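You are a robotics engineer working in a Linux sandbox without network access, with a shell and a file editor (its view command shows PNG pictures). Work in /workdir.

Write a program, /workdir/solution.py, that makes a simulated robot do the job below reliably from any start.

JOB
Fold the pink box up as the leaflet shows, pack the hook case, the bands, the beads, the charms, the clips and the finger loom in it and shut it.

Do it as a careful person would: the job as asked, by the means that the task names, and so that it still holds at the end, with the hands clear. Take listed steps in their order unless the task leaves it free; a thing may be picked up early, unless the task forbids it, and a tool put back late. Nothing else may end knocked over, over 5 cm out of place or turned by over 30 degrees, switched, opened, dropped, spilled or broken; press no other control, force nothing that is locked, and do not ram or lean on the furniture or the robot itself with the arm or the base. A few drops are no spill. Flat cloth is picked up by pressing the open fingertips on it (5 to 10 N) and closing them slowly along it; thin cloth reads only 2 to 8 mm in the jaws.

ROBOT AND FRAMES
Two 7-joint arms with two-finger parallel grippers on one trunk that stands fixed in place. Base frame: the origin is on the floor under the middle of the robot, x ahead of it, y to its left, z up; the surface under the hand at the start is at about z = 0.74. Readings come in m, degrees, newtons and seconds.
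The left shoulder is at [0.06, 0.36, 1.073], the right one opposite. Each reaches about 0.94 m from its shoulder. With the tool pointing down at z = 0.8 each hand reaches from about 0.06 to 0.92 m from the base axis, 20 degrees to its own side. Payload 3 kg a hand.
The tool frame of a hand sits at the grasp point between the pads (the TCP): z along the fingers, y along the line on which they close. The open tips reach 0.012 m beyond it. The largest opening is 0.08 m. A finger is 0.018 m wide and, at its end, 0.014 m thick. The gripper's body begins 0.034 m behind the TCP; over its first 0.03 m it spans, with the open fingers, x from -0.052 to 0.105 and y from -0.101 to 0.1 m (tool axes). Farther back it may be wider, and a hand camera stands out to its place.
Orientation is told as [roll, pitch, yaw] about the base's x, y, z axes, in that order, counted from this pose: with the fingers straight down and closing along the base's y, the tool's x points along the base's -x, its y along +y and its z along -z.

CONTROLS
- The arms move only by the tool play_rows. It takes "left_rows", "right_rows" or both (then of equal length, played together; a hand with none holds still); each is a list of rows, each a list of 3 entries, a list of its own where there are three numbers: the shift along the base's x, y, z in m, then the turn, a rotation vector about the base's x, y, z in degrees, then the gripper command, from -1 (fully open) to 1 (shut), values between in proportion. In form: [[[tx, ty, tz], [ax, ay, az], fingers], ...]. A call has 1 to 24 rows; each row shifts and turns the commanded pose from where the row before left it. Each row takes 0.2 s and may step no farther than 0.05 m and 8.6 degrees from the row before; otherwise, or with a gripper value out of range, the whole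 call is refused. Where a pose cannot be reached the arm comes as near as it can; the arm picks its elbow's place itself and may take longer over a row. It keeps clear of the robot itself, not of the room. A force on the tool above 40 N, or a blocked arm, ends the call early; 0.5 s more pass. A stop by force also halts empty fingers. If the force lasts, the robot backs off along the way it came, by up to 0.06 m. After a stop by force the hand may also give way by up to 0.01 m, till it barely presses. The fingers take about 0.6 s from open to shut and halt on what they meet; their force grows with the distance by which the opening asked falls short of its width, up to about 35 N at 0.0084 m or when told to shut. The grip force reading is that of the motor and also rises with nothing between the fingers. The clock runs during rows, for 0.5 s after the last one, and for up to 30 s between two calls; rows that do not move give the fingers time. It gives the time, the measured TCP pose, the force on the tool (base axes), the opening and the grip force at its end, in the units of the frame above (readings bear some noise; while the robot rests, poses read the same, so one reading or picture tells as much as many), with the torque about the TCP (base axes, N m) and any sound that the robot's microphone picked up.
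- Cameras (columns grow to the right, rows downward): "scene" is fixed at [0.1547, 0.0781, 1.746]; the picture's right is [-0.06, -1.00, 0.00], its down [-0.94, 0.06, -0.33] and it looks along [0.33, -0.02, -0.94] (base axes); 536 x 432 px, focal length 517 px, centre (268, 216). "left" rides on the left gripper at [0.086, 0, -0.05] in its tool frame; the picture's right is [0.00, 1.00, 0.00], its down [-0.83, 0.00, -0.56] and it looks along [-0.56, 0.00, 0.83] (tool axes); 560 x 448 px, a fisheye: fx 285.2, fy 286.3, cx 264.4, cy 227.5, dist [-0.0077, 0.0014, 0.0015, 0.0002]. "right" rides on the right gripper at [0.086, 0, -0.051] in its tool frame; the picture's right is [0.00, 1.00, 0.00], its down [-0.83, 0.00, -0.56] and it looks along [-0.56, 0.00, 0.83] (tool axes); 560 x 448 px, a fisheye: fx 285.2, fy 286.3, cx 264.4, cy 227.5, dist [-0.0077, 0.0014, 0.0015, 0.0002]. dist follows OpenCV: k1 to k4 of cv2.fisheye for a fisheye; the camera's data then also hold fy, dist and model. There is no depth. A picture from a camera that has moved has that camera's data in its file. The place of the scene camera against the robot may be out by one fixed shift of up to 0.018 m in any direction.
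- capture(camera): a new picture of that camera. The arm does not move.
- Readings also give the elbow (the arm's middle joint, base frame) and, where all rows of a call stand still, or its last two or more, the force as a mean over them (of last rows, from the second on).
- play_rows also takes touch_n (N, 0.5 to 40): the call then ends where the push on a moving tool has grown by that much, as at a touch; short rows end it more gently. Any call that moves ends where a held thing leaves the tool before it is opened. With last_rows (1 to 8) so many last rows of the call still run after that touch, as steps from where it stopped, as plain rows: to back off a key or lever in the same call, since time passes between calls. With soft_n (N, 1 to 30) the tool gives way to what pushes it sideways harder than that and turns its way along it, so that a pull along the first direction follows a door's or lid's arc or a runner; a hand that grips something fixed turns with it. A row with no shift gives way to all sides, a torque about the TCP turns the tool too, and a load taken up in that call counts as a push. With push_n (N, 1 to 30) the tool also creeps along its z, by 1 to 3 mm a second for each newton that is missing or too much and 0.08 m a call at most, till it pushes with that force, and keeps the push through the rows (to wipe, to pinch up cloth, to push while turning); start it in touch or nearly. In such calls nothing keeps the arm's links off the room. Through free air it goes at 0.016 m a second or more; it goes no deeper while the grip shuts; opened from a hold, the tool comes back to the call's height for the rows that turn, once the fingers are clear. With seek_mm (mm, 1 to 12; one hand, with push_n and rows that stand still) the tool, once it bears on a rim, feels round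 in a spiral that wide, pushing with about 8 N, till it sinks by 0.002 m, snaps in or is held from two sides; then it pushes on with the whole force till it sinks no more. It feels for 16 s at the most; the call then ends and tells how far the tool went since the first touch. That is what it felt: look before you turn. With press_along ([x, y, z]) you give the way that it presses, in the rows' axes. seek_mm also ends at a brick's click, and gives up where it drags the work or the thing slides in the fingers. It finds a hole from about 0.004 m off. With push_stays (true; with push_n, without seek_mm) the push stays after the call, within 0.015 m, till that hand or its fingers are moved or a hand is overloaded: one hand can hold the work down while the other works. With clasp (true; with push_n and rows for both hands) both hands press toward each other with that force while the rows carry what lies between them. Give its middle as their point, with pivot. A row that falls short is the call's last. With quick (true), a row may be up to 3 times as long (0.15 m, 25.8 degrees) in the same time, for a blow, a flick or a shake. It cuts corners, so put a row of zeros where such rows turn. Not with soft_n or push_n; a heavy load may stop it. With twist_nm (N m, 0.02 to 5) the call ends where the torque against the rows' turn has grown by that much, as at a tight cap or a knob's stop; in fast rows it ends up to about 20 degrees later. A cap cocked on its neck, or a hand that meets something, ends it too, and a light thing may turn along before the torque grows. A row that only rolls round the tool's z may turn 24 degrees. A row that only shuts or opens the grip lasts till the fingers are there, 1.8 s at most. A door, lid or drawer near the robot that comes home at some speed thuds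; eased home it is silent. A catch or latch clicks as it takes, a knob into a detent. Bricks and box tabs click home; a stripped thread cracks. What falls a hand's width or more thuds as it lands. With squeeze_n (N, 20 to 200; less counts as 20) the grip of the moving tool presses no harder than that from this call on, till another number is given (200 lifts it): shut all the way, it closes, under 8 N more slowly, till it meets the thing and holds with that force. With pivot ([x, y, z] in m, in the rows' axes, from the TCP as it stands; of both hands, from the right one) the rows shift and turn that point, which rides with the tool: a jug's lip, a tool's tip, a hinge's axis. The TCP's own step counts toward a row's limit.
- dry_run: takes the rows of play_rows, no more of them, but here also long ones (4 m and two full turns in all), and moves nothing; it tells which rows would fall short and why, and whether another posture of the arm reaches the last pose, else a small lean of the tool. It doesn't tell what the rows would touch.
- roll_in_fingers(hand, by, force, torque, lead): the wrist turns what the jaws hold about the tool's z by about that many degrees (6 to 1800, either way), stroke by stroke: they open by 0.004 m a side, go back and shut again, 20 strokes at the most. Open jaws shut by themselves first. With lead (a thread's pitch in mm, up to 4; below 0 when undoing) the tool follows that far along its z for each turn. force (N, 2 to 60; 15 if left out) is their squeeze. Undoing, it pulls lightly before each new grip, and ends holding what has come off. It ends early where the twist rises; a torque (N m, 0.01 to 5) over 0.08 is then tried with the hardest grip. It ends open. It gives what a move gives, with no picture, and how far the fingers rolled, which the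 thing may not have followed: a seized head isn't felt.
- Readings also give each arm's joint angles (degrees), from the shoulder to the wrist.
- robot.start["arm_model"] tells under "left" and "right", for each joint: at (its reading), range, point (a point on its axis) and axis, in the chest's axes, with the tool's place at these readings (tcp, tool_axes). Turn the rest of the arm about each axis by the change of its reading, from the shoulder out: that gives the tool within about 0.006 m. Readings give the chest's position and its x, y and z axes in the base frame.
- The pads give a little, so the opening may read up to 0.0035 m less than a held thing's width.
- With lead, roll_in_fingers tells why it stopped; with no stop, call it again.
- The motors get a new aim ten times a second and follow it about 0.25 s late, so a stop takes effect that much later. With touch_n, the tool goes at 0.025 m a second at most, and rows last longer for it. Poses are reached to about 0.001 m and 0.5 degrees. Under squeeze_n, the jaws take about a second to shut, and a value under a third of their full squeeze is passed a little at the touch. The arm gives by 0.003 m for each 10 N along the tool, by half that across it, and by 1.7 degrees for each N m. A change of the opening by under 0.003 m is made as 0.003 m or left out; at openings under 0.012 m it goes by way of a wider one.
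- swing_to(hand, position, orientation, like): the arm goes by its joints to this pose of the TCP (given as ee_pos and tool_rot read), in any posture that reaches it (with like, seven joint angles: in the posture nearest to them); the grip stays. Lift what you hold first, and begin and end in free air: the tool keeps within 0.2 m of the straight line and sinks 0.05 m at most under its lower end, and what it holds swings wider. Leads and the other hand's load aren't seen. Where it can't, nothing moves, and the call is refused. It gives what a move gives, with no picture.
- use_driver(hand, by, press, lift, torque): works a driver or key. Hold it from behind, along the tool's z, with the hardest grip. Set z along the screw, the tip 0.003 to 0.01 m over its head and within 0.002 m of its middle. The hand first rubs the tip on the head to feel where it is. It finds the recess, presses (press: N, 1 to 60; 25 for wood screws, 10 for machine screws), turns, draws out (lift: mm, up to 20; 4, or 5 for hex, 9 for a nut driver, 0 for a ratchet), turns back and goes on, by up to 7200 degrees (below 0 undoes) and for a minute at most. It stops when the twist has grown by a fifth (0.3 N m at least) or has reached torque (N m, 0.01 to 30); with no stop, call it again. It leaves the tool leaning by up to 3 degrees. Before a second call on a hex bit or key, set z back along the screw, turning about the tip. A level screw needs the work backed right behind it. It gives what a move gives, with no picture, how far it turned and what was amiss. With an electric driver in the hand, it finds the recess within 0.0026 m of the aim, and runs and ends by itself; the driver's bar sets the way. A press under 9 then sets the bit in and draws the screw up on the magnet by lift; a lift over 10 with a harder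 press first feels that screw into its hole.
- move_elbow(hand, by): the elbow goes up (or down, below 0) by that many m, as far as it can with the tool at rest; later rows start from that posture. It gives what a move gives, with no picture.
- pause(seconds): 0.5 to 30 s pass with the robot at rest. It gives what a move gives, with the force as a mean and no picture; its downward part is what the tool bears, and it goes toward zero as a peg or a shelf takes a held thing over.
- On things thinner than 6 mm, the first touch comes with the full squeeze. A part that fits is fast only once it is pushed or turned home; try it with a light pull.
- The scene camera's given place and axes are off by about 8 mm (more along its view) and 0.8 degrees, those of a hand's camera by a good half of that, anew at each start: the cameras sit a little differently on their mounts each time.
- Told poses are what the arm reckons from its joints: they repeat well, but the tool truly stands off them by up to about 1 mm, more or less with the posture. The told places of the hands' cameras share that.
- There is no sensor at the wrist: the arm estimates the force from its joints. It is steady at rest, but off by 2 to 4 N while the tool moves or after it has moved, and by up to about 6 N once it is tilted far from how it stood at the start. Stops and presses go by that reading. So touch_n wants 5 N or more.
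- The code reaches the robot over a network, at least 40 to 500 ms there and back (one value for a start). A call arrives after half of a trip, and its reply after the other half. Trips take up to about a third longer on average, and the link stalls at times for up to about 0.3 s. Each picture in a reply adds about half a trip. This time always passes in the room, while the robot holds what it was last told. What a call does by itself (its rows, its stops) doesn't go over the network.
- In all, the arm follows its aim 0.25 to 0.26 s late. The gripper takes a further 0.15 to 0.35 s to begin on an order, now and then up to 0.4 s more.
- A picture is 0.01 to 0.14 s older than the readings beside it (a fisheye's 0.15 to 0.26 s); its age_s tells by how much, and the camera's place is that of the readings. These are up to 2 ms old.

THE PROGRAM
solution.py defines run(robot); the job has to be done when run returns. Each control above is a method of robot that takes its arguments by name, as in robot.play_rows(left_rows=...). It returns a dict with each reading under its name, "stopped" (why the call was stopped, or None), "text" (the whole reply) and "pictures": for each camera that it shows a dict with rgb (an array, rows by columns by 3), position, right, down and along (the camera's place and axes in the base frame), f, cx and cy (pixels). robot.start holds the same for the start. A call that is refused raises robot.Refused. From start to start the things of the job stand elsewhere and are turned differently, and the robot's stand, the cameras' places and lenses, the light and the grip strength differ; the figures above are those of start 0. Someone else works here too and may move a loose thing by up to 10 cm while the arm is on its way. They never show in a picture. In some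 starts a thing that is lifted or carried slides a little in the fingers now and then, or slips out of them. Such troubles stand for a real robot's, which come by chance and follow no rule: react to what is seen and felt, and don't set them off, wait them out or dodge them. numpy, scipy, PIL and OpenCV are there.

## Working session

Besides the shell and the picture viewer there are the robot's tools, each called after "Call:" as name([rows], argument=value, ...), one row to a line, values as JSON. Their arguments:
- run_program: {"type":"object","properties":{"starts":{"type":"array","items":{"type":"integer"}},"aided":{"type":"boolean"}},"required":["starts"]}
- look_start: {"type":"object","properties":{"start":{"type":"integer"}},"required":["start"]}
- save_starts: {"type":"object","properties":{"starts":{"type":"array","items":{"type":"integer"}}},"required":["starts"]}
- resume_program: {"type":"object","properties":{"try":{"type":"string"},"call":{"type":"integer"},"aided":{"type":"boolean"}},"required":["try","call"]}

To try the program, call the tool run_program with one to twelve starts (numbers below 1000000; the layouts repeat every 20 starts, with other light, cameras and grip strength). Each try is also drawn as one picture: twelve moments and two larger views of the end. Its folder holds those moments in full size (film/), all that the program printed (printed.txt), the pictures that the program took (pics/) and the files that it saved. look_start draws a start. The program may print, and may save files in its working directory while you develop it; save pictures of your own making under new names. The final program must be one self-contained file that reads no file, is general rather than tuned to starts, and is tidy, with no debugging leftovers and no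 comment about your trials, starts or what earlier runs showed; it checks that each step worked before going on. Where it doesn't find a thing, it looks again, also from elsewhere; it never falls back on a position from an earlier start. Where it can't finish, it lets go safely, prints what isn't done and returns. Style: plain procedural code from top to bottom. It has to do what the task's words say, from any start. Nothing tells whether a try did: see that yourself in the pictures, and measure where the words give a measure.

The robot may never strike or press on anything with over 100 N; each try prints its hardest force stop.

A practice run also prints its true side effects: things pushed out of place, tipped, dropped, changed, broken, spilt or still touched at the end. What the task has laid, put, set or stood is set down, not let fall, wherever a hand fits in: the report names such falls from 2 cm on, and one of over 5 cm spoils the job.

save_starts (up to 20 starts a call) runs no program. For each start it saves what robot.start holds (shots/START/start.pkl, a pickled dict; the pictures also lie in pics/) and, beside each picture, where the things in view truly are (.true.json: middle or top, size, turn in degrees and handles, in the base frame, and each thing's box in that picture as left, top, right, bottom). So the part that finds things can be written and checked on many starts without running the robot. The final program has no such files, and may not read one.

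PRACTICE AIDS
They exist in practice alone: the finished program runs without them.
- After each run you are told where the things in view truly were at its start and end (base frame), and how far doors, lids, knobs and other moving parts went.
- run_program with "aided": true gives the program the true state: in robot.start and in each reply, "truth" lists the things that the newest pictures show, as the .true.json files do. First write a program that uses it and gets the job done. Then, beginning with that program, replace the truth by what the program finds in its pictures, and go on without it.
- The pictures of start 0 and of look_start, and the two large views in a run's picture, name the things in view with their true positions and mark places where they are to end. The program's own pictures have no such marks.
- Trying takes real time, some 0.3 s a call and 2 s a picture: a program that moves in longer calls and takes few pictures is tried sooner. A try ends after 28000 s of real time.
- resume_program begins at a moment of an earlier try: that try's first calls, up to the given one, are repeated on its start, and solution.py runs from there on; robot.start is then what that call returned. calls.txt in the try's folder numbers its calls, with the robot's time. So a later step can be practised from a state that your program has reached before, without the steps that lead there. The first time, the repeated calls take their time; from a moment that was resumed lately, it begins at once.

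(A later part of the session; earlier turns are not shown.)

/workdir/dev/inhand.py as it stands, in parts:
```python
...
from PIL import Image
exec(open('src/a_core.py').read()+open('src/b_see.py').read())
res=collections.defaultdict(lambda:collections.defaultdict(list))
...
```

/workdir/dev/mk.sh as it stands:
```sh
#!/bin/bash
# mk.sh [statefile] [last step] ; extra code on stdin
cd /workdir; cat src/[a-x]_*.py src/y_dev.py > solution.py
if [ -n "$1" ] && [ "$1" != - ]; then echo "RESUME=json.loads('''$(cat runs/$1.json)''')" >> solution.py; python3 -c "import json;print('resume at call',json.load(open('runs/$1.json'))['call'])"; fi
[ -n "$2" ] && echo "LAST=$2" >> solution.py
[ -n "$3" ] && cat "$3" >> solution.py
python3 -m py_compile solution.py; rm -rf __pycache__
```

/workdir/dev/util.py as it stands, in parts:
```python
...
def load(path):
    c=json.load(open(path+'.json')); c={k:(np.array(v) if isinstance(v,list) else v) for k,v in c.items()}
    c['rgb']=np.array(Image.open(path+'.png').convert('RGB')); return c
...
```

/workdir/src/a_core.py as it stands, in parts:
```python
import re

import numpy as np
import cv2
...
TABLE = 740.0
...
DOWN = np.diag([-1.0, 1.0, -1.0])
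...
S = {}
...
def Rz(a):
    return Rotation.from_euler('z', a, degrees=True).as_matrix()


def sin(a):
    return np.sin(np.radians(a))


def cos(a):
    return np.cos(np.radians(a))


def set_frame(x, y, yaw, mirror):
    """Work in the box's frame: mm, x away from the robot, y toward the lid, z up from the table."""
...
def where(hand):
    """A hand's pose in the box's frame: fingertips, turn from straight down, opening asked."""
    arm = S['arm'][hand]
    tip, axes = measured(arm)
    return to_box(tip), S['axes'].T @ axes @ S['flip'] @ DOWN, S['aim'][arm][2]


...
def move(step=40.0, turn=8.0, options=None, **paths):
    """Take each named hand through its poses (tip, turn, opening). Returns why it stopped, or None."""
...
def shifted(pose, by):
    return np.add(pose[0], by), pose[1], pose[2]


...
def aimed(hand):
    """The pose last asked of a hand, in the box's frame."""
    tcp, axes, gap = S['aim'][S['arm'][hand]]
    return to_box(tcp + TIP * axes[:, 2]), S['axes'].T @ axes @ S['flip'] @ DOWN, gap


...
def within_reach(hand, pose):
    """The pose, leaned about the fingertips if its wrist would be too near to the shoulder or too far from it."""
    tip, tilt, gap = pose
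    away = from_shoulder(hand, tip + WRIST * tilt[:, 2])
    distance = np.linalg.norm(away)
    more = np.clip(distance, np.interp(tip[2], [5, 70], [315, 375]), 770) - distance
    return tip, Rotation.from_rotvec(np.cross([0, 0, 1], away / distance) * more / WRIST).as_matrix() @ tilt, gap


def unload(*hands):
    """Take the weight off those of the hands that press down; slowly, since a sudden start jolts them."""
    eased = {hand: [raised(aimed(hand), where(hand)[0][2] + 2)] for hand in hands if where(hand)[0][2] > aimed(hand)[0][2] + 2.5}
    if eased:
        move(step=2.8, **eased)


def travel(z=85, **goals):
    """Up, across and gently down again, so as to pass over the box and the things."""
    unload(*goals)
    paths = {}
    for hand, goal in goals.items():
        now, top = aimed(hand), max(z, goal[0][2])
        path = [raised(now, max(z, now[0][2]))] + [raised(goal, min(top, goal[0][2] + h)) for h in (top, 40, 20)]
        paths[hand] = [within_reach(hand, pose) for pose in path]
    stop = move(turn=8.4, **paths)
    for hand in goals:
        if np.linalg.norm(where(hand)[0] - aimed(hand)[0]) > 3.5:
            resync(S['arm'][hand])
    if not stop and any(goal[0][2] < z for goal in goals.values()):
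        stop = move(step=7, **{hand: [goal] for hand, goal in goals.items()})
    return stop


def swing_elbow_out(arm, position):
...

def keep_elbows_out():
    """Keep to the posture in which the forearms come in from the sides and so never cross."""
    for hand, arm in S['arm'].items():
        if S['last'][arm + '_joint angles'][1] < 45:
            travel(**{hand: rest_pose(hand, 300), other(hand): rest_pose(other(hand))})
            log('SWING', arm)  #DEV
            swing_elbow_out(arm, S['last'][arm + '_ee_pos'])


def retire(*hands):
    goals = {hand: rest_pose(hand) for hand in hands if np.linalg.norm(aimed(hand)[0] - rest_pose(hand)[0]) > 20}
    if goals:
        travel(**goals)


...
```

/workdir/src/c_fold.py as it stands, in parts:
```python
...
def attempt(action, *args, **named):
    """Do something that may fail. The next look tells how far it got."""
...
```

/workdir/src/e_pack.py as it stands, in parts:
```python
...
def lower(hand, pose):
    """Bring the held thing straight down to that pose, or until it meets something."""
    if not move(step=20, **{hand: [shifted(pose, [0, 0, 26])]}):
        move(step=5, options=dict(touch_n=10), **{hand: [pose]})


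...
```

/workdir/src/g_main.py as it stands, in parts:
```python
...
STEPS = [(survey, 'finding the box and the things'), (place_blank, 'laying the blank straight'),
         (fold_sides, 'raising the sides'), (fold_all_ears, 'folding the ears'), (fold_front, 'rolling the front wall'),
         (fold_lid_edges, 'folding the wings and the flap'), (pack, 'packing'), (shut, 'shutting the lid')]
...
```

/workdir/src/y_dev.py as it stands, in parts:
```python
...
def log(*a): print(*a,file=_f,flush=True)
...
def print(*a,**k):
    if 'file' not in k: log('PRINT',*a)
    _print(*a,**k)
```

```bash
cd /workdir; python3 - <<'E'
p='src/a_core.py'; s=open(p).read()
old=s[s.index("def unload"):s.index("def travel")]
new='''def unload(*hands):
    """Take the load off those of the hands that press down, slowly and where they stand. A stop by force does that too."""
    eased = {hand: [shifted(where(hand), [0, 0, 2])] for hand in hands if where(hand)[0][2] > aimed(hand)[0][2] + 2.5}
    if eased:
        with suppress(Trouble):
            move(step=3, **eased)


'''
s=s.replace(old,new).replace("import re\n","import re\nfrom contextlib import suppress\n")
open(p,'w').write(s)
p='src/b_see.py'; s=open(p).read()
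s=s.replace("    keep_elbows_out()\n    for x, z","    attempt(keep_elbows_out)\n    for x, z")
open(p,'w').write(s)
E
dev/mk.sh - 2; for d in runs/088_start{339,311,321}; do grep -E "unload|STEP" $d/log.txt | cut -c1-110 | head -14; done
```

```text
[0] STEP 0 t=0
[14] STEP 1 t=21
[76] STEP 2 t=128
[92] unload<travel l[-56.   -0.7   6.9] F[-1  0 -1] g70   fasi=51 |[-1 -2  1] -0 0
[114] unload<travel f[34.7 -0.   8.5] F[3 0 0] g70   nesi=51 |[ 1 -1  1] -0 0
[129] STEP 3 t=261
[144] unload<travel f[  -0.2 -150.8    7.5] F[-1  0  1] g70   fafrea=-9 fabaea=92 nebaea=93 |[ 0 -1  2] -1 0
[162] unload<travel l[  0.6 149.8   5.6] F[-1  0  1] g70   fafrea=83 nefrea=83 |[ 0 -1  2] -1 0
[173] STEP 4 t=361
[190] unload<travel l[-0.2 30.2  5.9] F[-2  0  0] g40    |[ 0 -1  1] 0 0
[216] STEP 5 t=451
[244] unload<travel f[-53.6 197.    8.9] F[-3  1  2] g69    |[-1 -1  1] -0 0
[266] unload<travel f[ 46.9 171.4   8. ] F[0 2 0] g69    |[ 0 -1  2] -0 0
[285] unload<travel f[  1.7 143.8   6.3] F[0 0 4] g69    |[ 1 -2  2] -0 0
[0] STEP 0 t=0
[14] STEP 1 t=24
[62] STEP 2 t=117
[78] unload<travel l[-56.   -0.3   7.2] F[-2  0  1] g70   fasi=52 |[-1 -2  1] 0 0
[97] unload<travel f[34.  -0.   6.5] F[-1  0  2] g69   nesi=50 |[0 1 1] -1 0
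[108] STEP 3 t=226
[123] unload<travel f[  -1.3 -150.4    4.9] F[-2  1  1] g69   nefrea=-12 fabaea=94 nebaea=92 |[0 0 2] -0 0
[141] unload<travel l[  1.6 150.3   6.8] F[-2  0 -1] g69   fafrea=82 nefrea=84 |[0 0 2] -0 0
[150] STEP 4 t=328
[168] unload<travel l[ 1.6 30.8  5.5] F[0 0 0] g40    |[ 0 -1  2] -0 0
[194] STEP 5 t=427
[220] unload<travel f[-54.7 197.    7.8] F[-1  1 -1] g70    |[-2  1  2] -0 0
[241] unload<travel f[ 46.1 170.9   6.5] F[-1  0  1] g70   newi=95 |[1 0 2] -0 0
[260] unload<travel f[  0.4 144.1   6. ] F[-1 -1  2] g70    |[-1  0  2] -1 0
[0] STEP 0 t=0
[14] STEP 1 t=17
[64] STEP 2 t=102
[80] unload<travel l[-54.5  -0.5   6.9] F[-1  0 -2] g70   fasi=52 |[-1 -1  1] -0 0
[100] unload<travel f[35.1  1.   6.8] F[ 0 -1  0] g72   nesi=51 |[2 0 1] -0 0
[111] STEP 3 t=199
[126] unload<travel f[   0.4 -149.8    5.7] F[ 1  0 -1] g70   fafrea=-8 fabaea=92 nebaea=92 |[-1 -1  2] 0 0
[144] unload<travel l[  0.5 150.1   6.8] F[0 0 0] g70   fafrea=83 nefrea=83 |[-1 -1  2] 0 0
[153] STEP 4 t=285
[171] unload<travel l[ 0.5 30.2  5.8] F[ 0  1 -1] g40    |[ 0 -1  2] -0 0
[197] STEP 5 t=370
[222] unload<travel f[-56.1 196.8   7.3] F[-1 -1  0] g70    |[-1  0  2] -0 0
[245] unload<travel f[ 44.8 170.8   7.4] F[2 0 1] g70    |[ 1 -1  2] -0 0
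[268] unload<travel f[ -0.8 144.1   7.5] F[ 0 -1  0] g70    |[ 0 -2  2] -0 0
```

Call:
run_program(starts=[319,308], aided=true)

```text
start 319: the program ran to its end; ended at 290 s after 156 calls; force stops 1, the hardest at 40 N; side effects: none; picture: runs/089_start319/film.png
truly, at the start (base frame, m): pink box middle [0.39, 0.061, 0.741], turned 26.0 degrees; hook case middle [0.449, -0.225, 0.748], turned -139.0 degrees; pink box inside top [0.389, 0.063, 0.743], turned 26.0 degrees; bands middle [0.353, 0.449, 0.75], turned -5.0 degrees; beads middle [0.537, 0.49, 0.75], turned -65.0 degrees; charms middle [0.525, 0.392, 0.75], turned 128.0 degrees; clips middle [0.292, -0.154, 0.748], turned 4.0 degrees; finger loom middle [0.314, -0.269, 0.751], turned 134.0 degrees; leaflet middle [0.685, 0.032, 0.873], turned -105.0 degrees; pink box right lid wing middle [0.394, 0.272, 0.741], turned to 0.0 degrees (shut 90.0, open 0.0); pink box right back ear middle [0.444, 0.192, 0.741], turned to 0.0 degrees (shut 90.0, open 0.0); pink box inner wall middle [0.454, -0.073, 0.741], turned to 0.0 degrees (shut 90.0, open 0.0); pink box right front ear middle [0.527, 0.019, 0.741], turned to -0.0 degrees (shut 90.0, open 0.0); pink box wall top middle [0.443, -0.049, 0.741], turned to -0.0 degrees (shut 90.0, open 0.0); pink box lid flap middle [0.273, 0.305, 0.741], turned to 0.0 degrees (shut 90.0, open 0.0); pink box lid middle [0.31, 0.228, 0.741], turned to -0.0 degrees (shut 90.0, open 0.0)
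truly, at the end (base frame, m): pink box middle [0.359, -0.03, 0.741], turned 3.0 degrees; hook case middle [0.54, -0.279, 0.748], turned 180.0 degrees; pink box inside top [0.359, -0.028, 0.743], turned 3.0 degrees; bands middle [0.353, 0.449, 0.75], turned -5.0 degrees; beads middle [0.537, 0.49, 0.75], turned -65.0 degrees; charms middle [0.525, 0.392, 0.75], turned 128.0 degrees; clips middle [0.44, -0.32, 0.748], turned 4.0 degrees; finger loom middle [0.44, -0.4, 0.751], turned 179.0 degrees; pink box lid flap middle [0.344, 0.24, 0.742], turned to 0.1 degrees (shut 90.0, open 0.0); pink box right lid wing middle [0.443, 0.163, 0.742], turned to 0.2 degrees (shut 90.0, open 0.0); pink box inner wall middle [0.367, -0.178, 0.742], turned to 0.0 degrees (shut 90.0, open 0.0); pink box right front ear middle [0.452, -0.122, 0.765], turned to -8.1 degrees (shut 90.0, open 0.0); pink box wall top middle [0.366, -0.152, 0.742], turned to 0.0 degrees (shut 90.0, open 0.0); pink box lid middle [0.349, 0.155, 0.741], turned to -0.0 degrees (shut 90.0, open 0.0); pink box front wall middle [0.364, -0.125, 0.741], turned to -0.0 degrees (shut 90.0, open 0.0); pink box left front ear middle [0.277, -0.132, 0.765], turned to -7.7 degrees (shut 90.0, open 0.0)
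truly, parts that move: pink box right lid wing turns from 90 (shut) to 0 (open) degrees: 0 at the start, 0 to 0.2 on the way, 0.2 at the end; pink box right back ear turns from 90 (shut) to 0 (open) degrees: 0 at the start, -22.8 to 0 on the way, -8.5 at the end; pink box inner wall turns from 90 (shut) to 0 (open) degrees: 0 at the start, 0 to 0.1 on the way, 0 at the end; pink box right front ear turns from 90 (shut) to 0 (open) degrees: -0 at the start, -22.5 to -0 on the way, -8.1 at the end; pink box wall top turns from 90 (shut) to 0 (open) degrees: -0 at the start, -0 to 0.3 on the way, 0 at the end; pink box lid flap turns from 90 (shut) to 0 (open) degrees: 0 at the start, 0 to 0.1 on the way, 0.1 at the end; pink box lid turns from 90 (shut) to 0 (open) degrees: -0 at the start, -0.1 to 0.1 on the way, -0 at the end; pink box right side turns from 90 (shut) to 0 (open) degrees: -0 at the start, -0 to 146.2 on the way, 85.5 at the end
Trying again: a hand ran into something.
The box is folded, packed and shut.

start 308: the program ran to its end; ended at 261 s after 149 calls; force stops 0; side effects: none; picture: runs/089_start308/film.png
truly, at the start (base frame, m): pink box middle [0.604, -0.026, 0.741], turned -16.0 degrees; hook case middle [0.732, -0.243, 0.748], turned -72.0 degrees; pink box inside top [0.605, -0.024, 0.743], turned -16.0 degrees; bands middle [0.444, 0.082, 0.75], turned 131.0 degrees; beads middle [0.495, 0.386, 0.75], turned 154.0 degrees; charms middle [0.553, 0.284, 0.75], turned -47.0 degrees; clips middle [0.494, -0.248, 0.748], turned -36.0 degrees; finger loom middle [0.421, -0.082, 0.751], turned 52.0 degrees; pink box inner wall middle [0.564, -0.169, 0.741], turned to 0.0 degrees (shut 90.0, open 0.0); pink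 box wall top middle [0.571, -0.143, 0.741], turned to -0.0 degrees (shut 90.0, open 0.0); pink box left lid wing middle [0.564, 0.181, 0.741], turned to 0.0 degrees (shut 90.0, open 0.0); pink box front wall middle [0.578, -0.118, 0.741], turned to -0.0 degrees (shut 90.0, open 0.0); pink box left front ear middle [0.477, -0.091, 0.741], turned to -0.0 degrees (shut 90.0, open 0.0); pink box lid flap middle [0.678, 0.235, 0.741], turned to 0.0 degrees (shut 90.0, open 0.0); pink box left back ear middle [0.529, 0.094, 0.741], turned to 0.0 degrees (shut 90.0, open 0.0); pink box lid middle [0.654, 0.152, 0.741], turned to 0.0 degrees (shut 90.0, open 0.0)
truly, at the end (base frame, m): pink box middle [0.545, -0.036, 0.741], turned -4.0 degrees; hook case middle [0.678, -0.3, 0.748], turned 180.0 degrees; pink box inside top [0.545, -0.034, 0.743], turned -4.0 degrees; bands middle [0.66, 0.32, 0.75], turned 131.0 degrees; beads middle [0.495, 0.386, 0.75], turned 154.0 degrees; charms middle [0.6, 0.38, 0.75], turned -45.0 degrees; clips middle [0.48, -0.34, 0.748], turned -36.0 degrees; finger loom middle [0.559, -0.34, 0.751], turned 0.0 degrees; pink box lid flap middle [0.565, 0.234, 0.742], turned to 0.1 degrees (shut 90.0, open 0.0); pink box inner wall middle [0.534, -0.184, 0.742], turned to 0.0 degrees (shut 90.0, open 0.0); pink box left lid wing middle [0.464, 0.159, 0.742], turned to 0.2 degrees (shut 90.0, open 0.0); pink box left front ear middle [0.45, -0.126, 0.765], turned to -9.3 degrees (shut 90.0, open 0.0); pink box wall top middle [0.536, -0.157, 0.742], turned to 0.1 degrees (shut 90.0, open 0.0); pink box lid middle [0.559, 0.149, 0.741], turned to -0.0 degrees (shut 90.0, open 0.0); pink box front wall middle [0.538, -0.131, 0.741], turned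 to -0.0 degrees (shut 90.0, open 0.0); pink box right front ear middle [0.625, -0.139, 0.765], turned to -6.9 degrees (shut 90.0, open 0.0)
truly, parts that move: pink box inner wall turns from 90 (shut) to 0 (open) degrees: 0 at the start, 0 to 0 on the way, 0 at the end; pink box wall top turns from 90 (shut) to 0 (open) degrees: -0 at the start, -0 to 0.2 on the way, 0.1 at the end; pink box left lid wing turns from 90 (shut) to 0 (open) degrees: 0 at the start, 0 to 0.2 on the way, 0.2 at the end; pink box front wall turns from 90 (shut) to 0 (open) degrees: -0 at the start, -0 to -0 on the way, -0 at the end; pink box left front ear turns from 90 (shut) to 0 (open) degrees: -0 at the start, -24.6 to -0 on the way, -9.3 at the end; pink box lid flap turns from 90 (shut) to 0 (open) degrees: 0 at the start, 0 to 0.1 on the way, 0.1 at the end; pink box left back ear turns from 90 (shut) to 0 (open) degrees: 0 at the start, -25 to 0.1 on the way, -9.6 at the end; pink box lid turns from 90 (shut) to 0 (open) degrees: 0 at the start, 0 to 0 on the way, -0 at the end
The box is folded, packed and shut.
```

```bash
cd /workdir; grep -B5 -A4 "passed its" runs/089_start319/log.txt | cut -c1-230; python3 - <<'E'
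import json,re
L=open('runs/089_start319/log.txt').read()
n=int(re.search(r'\[(\d+)\][^\n]*passed its',L)[1])
for l in open(f'runs/089_start319/joints.txt'):
    j=json.loads(l)
    if n-3<=j['n']<=n+2: print(j['n'],round(j['time'],1),'R',j['right_joint angles'],j['right_wrist_force'],'L',j['left_joint angles'],j['left_wrist_force'],j['left_elbow'],j['right_elbow'])
E
grep unload runs/089*/log.txt | cut -c1-140
```

```text
[35] cap right   |[39 96  1] 26 0
[35] THING finger loom err [-0.7 -0.8] 1 floor 0
[36] close_on<attempt f[ -41.9 -239.4   33. ] F[0 1 1] g33    |[39 96  1] 26 0
[37] close_on<attempt f[ -41.9 -239.5    8.5] F[0 0 0] g33    |[39 96  1] 26 0
[38] grip<close_on f[ -40.8 -238.8   10.1] F[1 2 7] g15    |[39 96  1] 26 0
[39] attempt<pick f[ -41.  -239.    10.8] F[0 1 0] g33 ['stopped in row 1 (right hand): the force on the tool passed its limit at 40 N (the readings are from after the stop); the commanded pose is now the measured one']   |[39 96 
PRINT Trying again: a hand ran into something.
[40] attempt<pick l[ 99.2 404.7 185.4] F[-1  0 -3] g60 f[ -41.4 -239.5   26. ] F[-1  2  0] g33    |[39 96  1] 26 0
[41] travel<pictures f[ -41.4 -240.2  115.4] F[ 0  2 -1] g33    |[39 96  1] 26 0
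[42] cap right   |[39 96  1] 26 0
36 58.5 R [-54.9, 18.5, 62.3, 163.6, -37.9, 33.3, 90.0] [0.0, 0.9, 1.1] L [-104.0, 60.3, 99.0, 151.1, -67.0, 68.5, 44.9] [-0.5, 1.5, -0.5] [0.0741, 0.64, 1.2409] [0.198, -0.4299, 1.3601]
37 60.1 R [-43.4, 21.1, 46.4, 164.1, -54.1, 23.7, 100.9] [0.3, 0.4, -0.4] L [-104.0, 60.3, 99.0, 151.1, -67.0, 68.5, 44.9] [0.2, 2.9, -2.4] [0.0741, 0.64, 1.2409] [0.2219, -0.4308, 1.3469]
38 61.7 R [-44.0, 20.8, 46.8, 164.3, -53.6, 23.2, 100.2] [1.4, 1.7, 7.1] L [-104.0, 60.3, 99.0, 151.1, -66.9, 68.5, 44.9] [-0.7, 2.1, -2.4] [0.0741, 0.64, 1.2409] [0.2198, -0.4311, 1.3479]
39 62.7 R [-44.1, 20.6, 47.3, 164.3, -52.9, 23.6, 99.9] [-0.4, 1.1, 0.5] L [-104.0, 60.3, 99.0, 151.1, -66.9, 68.5, 44.9] [-0.3, 2.1, -1.2] [0.0741, 0.64, 1.2409] [0.2199, -0.4298, 1.349]
40 64.4 R [-50.8, 16.6, 56.0, 166.3, -44.5, 24.2, 93.9] [-0.7, 2.2, -0.2] L [-105.0, 60.6, 101.8, 150.7, -64.8, 70.1, 44.2] [-0.9, 0.5, -2.8] [0.0691, 0.639, 1.2429] [0.1979, -0.421, 1.3629]
41 66.1 R [-92.6, 21.4, 105.8, 159.6, -23.6, 58.6, 81.6] [0.5, 2.4, -1.0] L [-105.0, 60.6, 101.8, 150.7, -64.8, 70.1, 44.3] [-1.0, 3.9, -0.8] [0.0691, 0.639, 1.2429] [0.1351, -0.4582, 1.3752]
runs/089_start308/log.txt:[114] unload<travel l[-60.3  -3.6   7.2] F[-1  3  1] g70   fasi=51 |[-3 -3  2] -0 0
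runs/089_start308/log.txt:[134] unload<travel f[39.5  1.2  7.1] F[-2 -2  0] g70   nesi=50 |[ 6 -1  1] 0 0
runs/089_start319/log.txt:[117] unload<travel l[-58.6  -2.1   7. ] F[-1  2  2] g70   fasi=52 |[-3 -2  1] -0 0
runs/089_start319/log.txt:[139] unload<travel f[37.1  0.6  8.3] F[1 1 0] g71   nesi=51 |[4 0 2] -0 0
```

```bash
cd /workdir; for d in runs/088_start319 runs/088_start339 runs/089_start319; do echo $d; grep -A8 "THING finger loom" $d/log.txt | grep -E "THING|close_on|INHAND|attempt<pick|draw" | head -22 | cut -c1-120; done; python3 - <<'E'
import json
for d in ('088_start319','088_start339','089_start319'):
  for l in open(f'runs/{d}/joints.txt'):
    j=json.loads(l)
    if 30<=j['n']<=46 and j['right_ee_pos'][2]<0.77 and j['right_ee_pos'][0]<.34: print(d,j['n'],j['right_ee_pos'],j['right_tool_rot'],j['right_finger_gap'],j['right_joint angles'])
E
python3 -c "
import pickle;s=pickle.load(open('/workdir/shots/19/start.pkl','rb'));print([j['range'] for j in s['arm_model']['right']['joints']] if 'joints' in s['arm_model']['right'] else s['arm_model']['right'])"
```

```text
runs/088_start319
[37] THING finger loom err [ 0.2 -0.3] 1 floor 0
[38] close_on<attempt f[ -37.2 -234.    31.5] F[ 0  1 -1] g33    |[39 96  1] 26 0
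[39] close_on<attempt f[ -36.8 -233.9    6.5] F[-1  1  1] g33    |[39 96  1] 26 0
[40] grip<close_on f[ -36.8 -234.     6.5] F[-1  1  0] g25    |[39 96  1] 26 0
INHAND finger loom 2 7428
INHAND finger loom 2 6984
runs/088_start339
[29] THING finger loom err [0.5 0.8] 1 floor 0
[30] close_on<attempt f[ -35.7 -233.7   31.5] F[-1  1  1] g33    |[41 96  1] 26 0
[31] close_on<attempt f[ -35.4 -233.8    6.7] F[-1  0  2] g33    |[41 96  1] 26 0
[32] grip<close_on f[ -35.6 -233.9    6.7] F[-1  0  2] g25    |[41 96  1] 26 0
INHAND finger loom 4 7747
INHAND finger loom 4 7442
[348] THING finger loom err [1.5 0.4] 1 floor 0
[349] close_on<attempt f[  34.8 -285.3   28.9] F[0 2 2] g45    |[0 0 1] -0 0
[350] close_on<attempt f[  35.  -285.4    3.7] F[-1  1  3] g45    |[0 0 1] -0 0
[351] grip<close_on f[  35.  -285.6    3.7] F[-1  1  3] g25    |[0 0 1] -0 0
INHAND finger loom 2 5313
INHAND finger loom 0 5387
runs/089_start319
[29] THING finger loom err [ 0.2 -0.6] 0 floor 0
[30] close_on<attempt f[ -37.  -234.8   31.8] F[1 0 0] g33    |[39 96  1] 26 0
[31] close_on<attempt f[ -37.2 -233.8    7.3] F[ 2  1 -1] g33    |[39 96  1] 26 0
[32] grip<close_on f[ -37.2 -233.8    9.4] F[2 1 7] g16    |[39 96  1] 26 0
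[33] attempt<pick f[ -37.  -234.5   10.5] F[ 0  2 -1] g33    |[39 96  1] 26 0
[35] THING finger loom err [-0.7 -0.8] 1 floor 0
[36] close_on<attempt f[ -41.9 -239.4   33. ] F[0 1 1] g33    |[39 96  1] 26 0
[37] close_on<attempt f[ -41.9 -239.5    8.5] F[0 0 0] g33    |[39 96  1] 26 0
[38] grip<close_on f[ -40.8 -238.8   10.1] F[1 2 7] g15    |[39 96  1] 26 0
[39] attempt<pick f[ -41.  -239.    10.8] F[0 1 0] g33 ['stopped in row 1 (right hand): the force on the tool passed its
[40] attempt<pick l[ 99.2 404.7 185.4] F[-1  0 -3] g60 f[ -41.4 -239.5   26. ] F[-1  2  0] g33    |[39 96  1] 26 0
[42] THING finger loom err [ 0.3 -1.1] 1 floor 0
[43] close_on<attempt f[ -43.8 -243.2   32.6] F[0 1 0] g33    |[39 96  1] 26 0
[44] close_on<attempt f[ -43.7 -243.5    8. ] F[0 0 2] g33    |[39 96  1] 26 0
[45] grip<close_on f[ -43.  -242.4    9.6] F[2 2 5] g16    |[39 96  1] 26 0
[46] attempt<pick f[ -43.4 -243.9   11.5] F[1 1 0] g33    |[39 96  1] 26 0
[48] THING finger loom err [ 0.2 -0.1] 0 floor 0
[49] travel<draw_clear f[ -47.1 -247.6   52.3] F[0 2 2] g0    |[39 96  1] 26 0
[50] travel<draw_clear f[ -46.7 -247.2   32. ] F[ 0  2 -2] g0    |[39 96  1] 26 0
[51] draw_clear<attempt f[ -46.6 -247.1   25.1] F[-1  1  1] g0 ["stopped in row 6 (right hand): the force on the tool ch
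[52] draw_clear<attempt f[ -27.9 -245.4   24.4] F[-5  2 14] g0    |[39 96  1] 26 0
[54] THING finger loom err [-0.  -0.5] 0 floor 0 SHIFTED [19.8  1.6]
088_start319 39 [0.3161, -0.2681, 0.7583] [-10.4, 4.8, -46.2] 0.0326 [-47.0, 24.3, 48.7, 162.9, -62.1, 24.6, 108.5]
088_start319 40 [0.3161, -0.2682, 0.7583] [-10.5, 4.8, -46.2] 0.0252 [-47.0, 24.3, 48.7, 162.9, -62.1, 24.7, 108.5]
088_start339 31 [0.316, -0.2681, 0.7585] [-10.2, 5.0, -46.4] 0.0328 [-50.4, 26.2, 51.1, 162.6, -64.8, 26.2, 110.1]
088_start339 32 [0.3158, -0.2682, 0.7585] [-10.2, 5.0, -46.4] 0.0248 [-50.5, 26.2, 51.1, 162.6, -64.8, 26.3, 110.1]
089_start319 31 [0.3157, -0.268, 0.7591] [-10.6, 4.8, -46.1] 0.0326 [-50.2, 25.9, 51.3, 162.6, -64.2, 26.6, 109.8]
089_start319 32 [0.3156, -0.268, 0.7612] [-10.2, 4.6, -46.1] 0.0156 [-50.7, 25.2, 51.9, 163.0, -64.1, 26.1, 109.7]
089_start319 33 [0.3159, -0.2687, 0.7623] [-10.7, 4.7, -46.2] 0.0326 [-51.3, 25.0, 52.7, 163.0, -62.7, 26.7, 108.7]
089_start319 37 [0.3114, -0.2736, 0.7602] [-12.1, 5.8, -44.9] 0.0326 [-43.4, 21.1, 46.4, 164.1, -54.1, 23.7, 100.9]
089_start319 38 [0.3124, -0.273, 0.7618] [-11.6, 6.0, -44.8] 0.0151 [-44.0, 20.8, 46.8, 164.3, -53.6, 23.2, 100.2]
089_start319 39 [0.3123, -0.2731, 0.7625] [-11.9, 5.9, -44.9] 0.0331 [-44.1, 20.6, 47.3, 164.3, -52.9, 23.6, 99.9]
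089_start319 44 [0.3097, -0.2776, 0.7596] [-11.7, 7.8, -39.3] 0.0329 [-42.3, 20.5, 44.9, 164.4, -51.6, 23.1, 92.3]
089_start319 45 [0.3104, -0.2765, 0.7612] [-11.8, 7.6, -39.3] 0.0161 [-42.6, 20.1, 45.6, 164.5, -50.9, 23.3, 92.1]
089_start319 46 [0.31, -0.278, 0.7631] [-11.8, 7.6, -39.3] 0.0331 [-43.4, 19.5, 46.4, 164.9, -49.9, 23.2, 91.2]
{'at': [19.33, -0.03, 7.91, 118.33, -0.08, 61.7, 27.13], 'range': [[-164.0, 164.0], [-99.0, 99.0], [-164.0, 164.0], [6.0, 174.0], [-164.0, 164.0], [-33.0, 179.0], [-209.0, 119.0]], 'point': [[0.06, -0.36, 0.0], [0.06, -0.36, 0.0], [0.0599, -0.3601, 0.316], [0.1332, -0.3223, 0.316], [0.4686, -0.1497, 0.2066], [0.4686, -0.1497, 0.2066], [0.5469, -0.1095, 0.0996]], 'axis': [[0.0, 0.0, 1.0], [-0.3309, 0.9437, 0.0], [-0.0004, -0.0002, 1.0], [-0.4576, 0.8892, -0.0001], [0.7829, 0.4029, -0.4741], [-0.4582, 0.8889, -0.0013], [0.0005, -0.0012, -1.0]], 'slides': [False, False, False, False, False, False, False], 'tcp': [0.5469, -0.1096, -0.0004], 'tool_axes': [[-1.0, -0.0025, -0.0005], [-0.0025, 1.0, -0.0012], [0.0005, -0.0012, -1.0]]}
```

```bash
cd /workdir; cat > dev/x_reach.py <<'E'
def probe():
    set_frame(420,0,0,1)
    swing_elbow_out('left', [0.5, 0.2, 0.98]); swing_elbow_out('right', [0.5, -0.2, 0.98])
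    retire('front','lid')
    arm='right'; why={}
    for z in (5,35,70):
      for bearing in (-25,0,20,45):
        line=f'z{z} b{bearing}: '
        for turn in (-45,0,45,90):
            line+=f' t{turn}:'
            for d in (315,295,275,255,235):
                tcp=np.array([60+d*cos(bearing),-360+d*sin(bearing),TABLE+z+12]); axes=Rz(turn)@DOWN
                sh=tcp-S['aim'][arm][0]; spin=Rotation.from_matrix(axes@S['aim'][arm][1].T).as_rotvec(degrees=True)
                r=S['robot'].dry_run(right_rows=[[(sh/1000).tolist(),spin.tolist(),0]])
                t=r['text']; why[t[:60]]=t
                line+='.' if 'short' not in t or 'no row' in t.lower() else 'X'
        log(line)
    for t in list(why.values())[:12]: log(t[:400])
STEPS[:]=[(probe,'x')]
E
dev/mk.sh - 0 dev/x_reach.py
```

```text
(no output)
```

Call:
run_program(starts=[19], aided=true)

```text
start 19: the program ran to its end; ended at 58 s after 244 calls; force stops 0; side effects: none; picture: runs/090_start19/film.png
truly, at the start (base frame, m): pink box middle [0.39, 0.061, 0.741], turned 26.0 degrees; hook case middle [0.449, -0.225, 0.748], turned -139.0 degrees; pink box inside top [0.389, 0.063, 0.743], turned 26.0 degrees; bands middle [0.353, 0.449, 0.75], turned -5.0 degrees; beads middle [0.537, 0.49, 0.75], turned -65.0 degrees; charms middle [0.525, 0.392, 0.75], turned 128.0 degrees; clips middle [0.292, -0.154, 0.748], turned 4.0 degrees; finger loom middle [0.314, -0.269, 0.751], turned 134.0 degrees; leaflet middle [0.685, 0.032, 0.873], turned -105.0 degrees; pink box right lid wing middle [0.394, 0.272, 0.741], turned to 0.0 degrees (shut 90.0, open 0.0); pink box right back ear middle [0.443, 0.192, 0.741], turned to 0.0 degrees (shut 90.0, open 0.0);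 pink box inner wall middle [0.454, -0.073, 0.741], turned to 0.0 degrees (shut 90.0, open 0.0); pink box wall top middle [0.443, -0.049, 0.741], turned to -0.0 degrees (shut 90.0, open 0.0); pink box right front ear middle [0.527, 0.019, 0.741], turned to -0.0 degrees (shut 90.0, open 0.0); pink box lid middle [0.31, 0.228, 0.741], turned to -0.0 degrees (shut 90.0, open 0.0); pink box lid flap middle [0.273, 0.305, 0.741], turned to 0.0 degrees (shut 90.0, open 0.0)
truly, at the end (base frame, m): pink box middle [0.39, 0.061, 0.741], turned 26.0 degrees; hook case middle [0.449, -0.225, 0.748], turned -139.0 degrees; pink box inside top [0.389, 0.063, 0.743], turned 26.0 degrees; bands middle [0.353, 0.449, 0.75], turned -5.0 degrees; beads middle [0.537, 0.49, 0.75], turned -65.0 degrees; charms middle [0.525, 0.392, 0.75], turned 128.0 degrees; clips middle [0.292, -0.154, 0.748], turned 4.0 degrees; finger loom middle [0.314, -0.269, 0.751], turned 134.0 degrees; pink box right lid wing middle [0.394, 0.272, 0.741], turned to 0.0 degrees (shut 90.0, open 0.0); pink box right back ear middle [0.443, 0.192, 0.741], turned to 0.0 degrees (shut 90.0, open 0.0); pink box lid flap middle [0.273, 0.305, 0.741], turned to 0.0 degrees (shut 90.0, open 0.0); pink box lid middle [0.31, 0.228, 0.741], turned to -0.0 degrees (shut 90.0, open 0.0); pink box back wall middle [0.349, 0.147, 0.741], turned to -0.0 degrees (shut 90.0, open 0.0); pink box right side middle [0.485, 0.107, 0.741], turned to -0.0 degrees (shut 90.0, open 0.0); pink box left lid wing middle [0.223, 0.19, 0.741], turned to 0.0 degrees (shut 90.0, open 0.0); pink box inner wall middle [0.454, -0.073, 0.741], turned to 0.0 degrees (shut 90.0, open 0.0)
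truly, parts that move: pink box right lid wing turns from 90 (shut) to 0 (open) degrees: 0 at the start, 0 to 0 on the way, 0 at the end; pink box right back ear turns from 90 (shut) to 0 (open) degrees: 0 at the start, 0 to 0 on the way, 0 at the end; pink box inner wall turns from 90 (shut) to 0 (open) degrees: 0 at the start, 0 to 0 on the way, 0 at the end; pink box wall top turns from 90 (shut) to 0 (open) degrees: -0 at the start, -0 to -0 on the way, -0 at the end; pink box right front ear turns from 90 (shut) to 0 (open) degrees: -0 at the start, -0 to -0 on the way, -0 at the end; pink box lid turns from 90 (shut) to 0 (open) degrees: -0 at the start, -0 to -0 on the way, -0 at the end; pink box lid flap turns from 90 (shut) to 0 (open) degrees: 0 at the start, 0 to 0 on the way, 0 at the end; pink box right side turns from 90 (shut) to 0 (open) degrees: -0 at the start, -0 to -0 on the way, -0 at the end
The box is folded, packed and shut.
```

```bash
cd /workdir; tail -n +5 runs/090_start19/log.txt | cut -c1-420 | head -40
```

```text
z5 b-25:  t-45:...XX t0:...XX t45:...XX t90:...XX
z5 b0:  t-45:....X t0:....X t45:....X t90:....X
z5 b20:  t-45:....X t0:....X t45:....X t90:....X
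z5 b45:  t-45:..XXX t0:..XXX t45:..XXX t90:..XXX
z35 b-25:  t-45:..XXX t0:..XXX t45:..XXX t90:..XXX
z35 b0:  t-45:...XX t0:...XX t45:...XX t90:...XX
z35 b20:  t-45:...XX t0:..XXX t45:..XXX t90:..XXX
z35 b45:  t-45:..XXX t0:..XXX t45:..XXX t90:..XXX
z70 b-25:  t-45:..XXX t0:..XXX t45:..XXX t90:..XXX
z70 b0:  t-45:..XXX t0:..XXX t45:..XXX t90:..XXX
z70 b20:  t-45:..XXX t0:..XXX t45:..XXX t90:..XXX
z70 b45:  t-45:..XXX t0:..XXX t45:..XXX t90:..XXX
every row is in reach
right hand would fall short: row 1 (row 1: the arm would meet the robot's body; short by 0.136 m and 41.0 degrees; another posture of the arm reaches the last pose)
right hand would fall short: row 1 (row 1: joint 4 at its end (1 is at the shoulder); short by 0.033 m and 7.0 degrees; another posture of the arm reaches the last pose)
PRINT The box is folded, packed and shut.
END t=10 fasi=-0 fafrea=-0 fabaea=0 frwa=-0 wato=-0 inwa=0 bawa=-0 li=-0 fawi=0 newi=0 fl=0
```

```bash
cd /workdir; sed -i 's/np.interp(tip\[2\], \[5, 70\], \[315, 375\])/np.interp(tip[2], [5, 70], [288, 375])/' src/a_core.py; grep -n "288" src/a_core.py; dev/mk.sh - 1
```

```text
174:    more = np.clip(distance, np.interp(tip[2], [5, 70], [288, 375]), 770) - distance
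```

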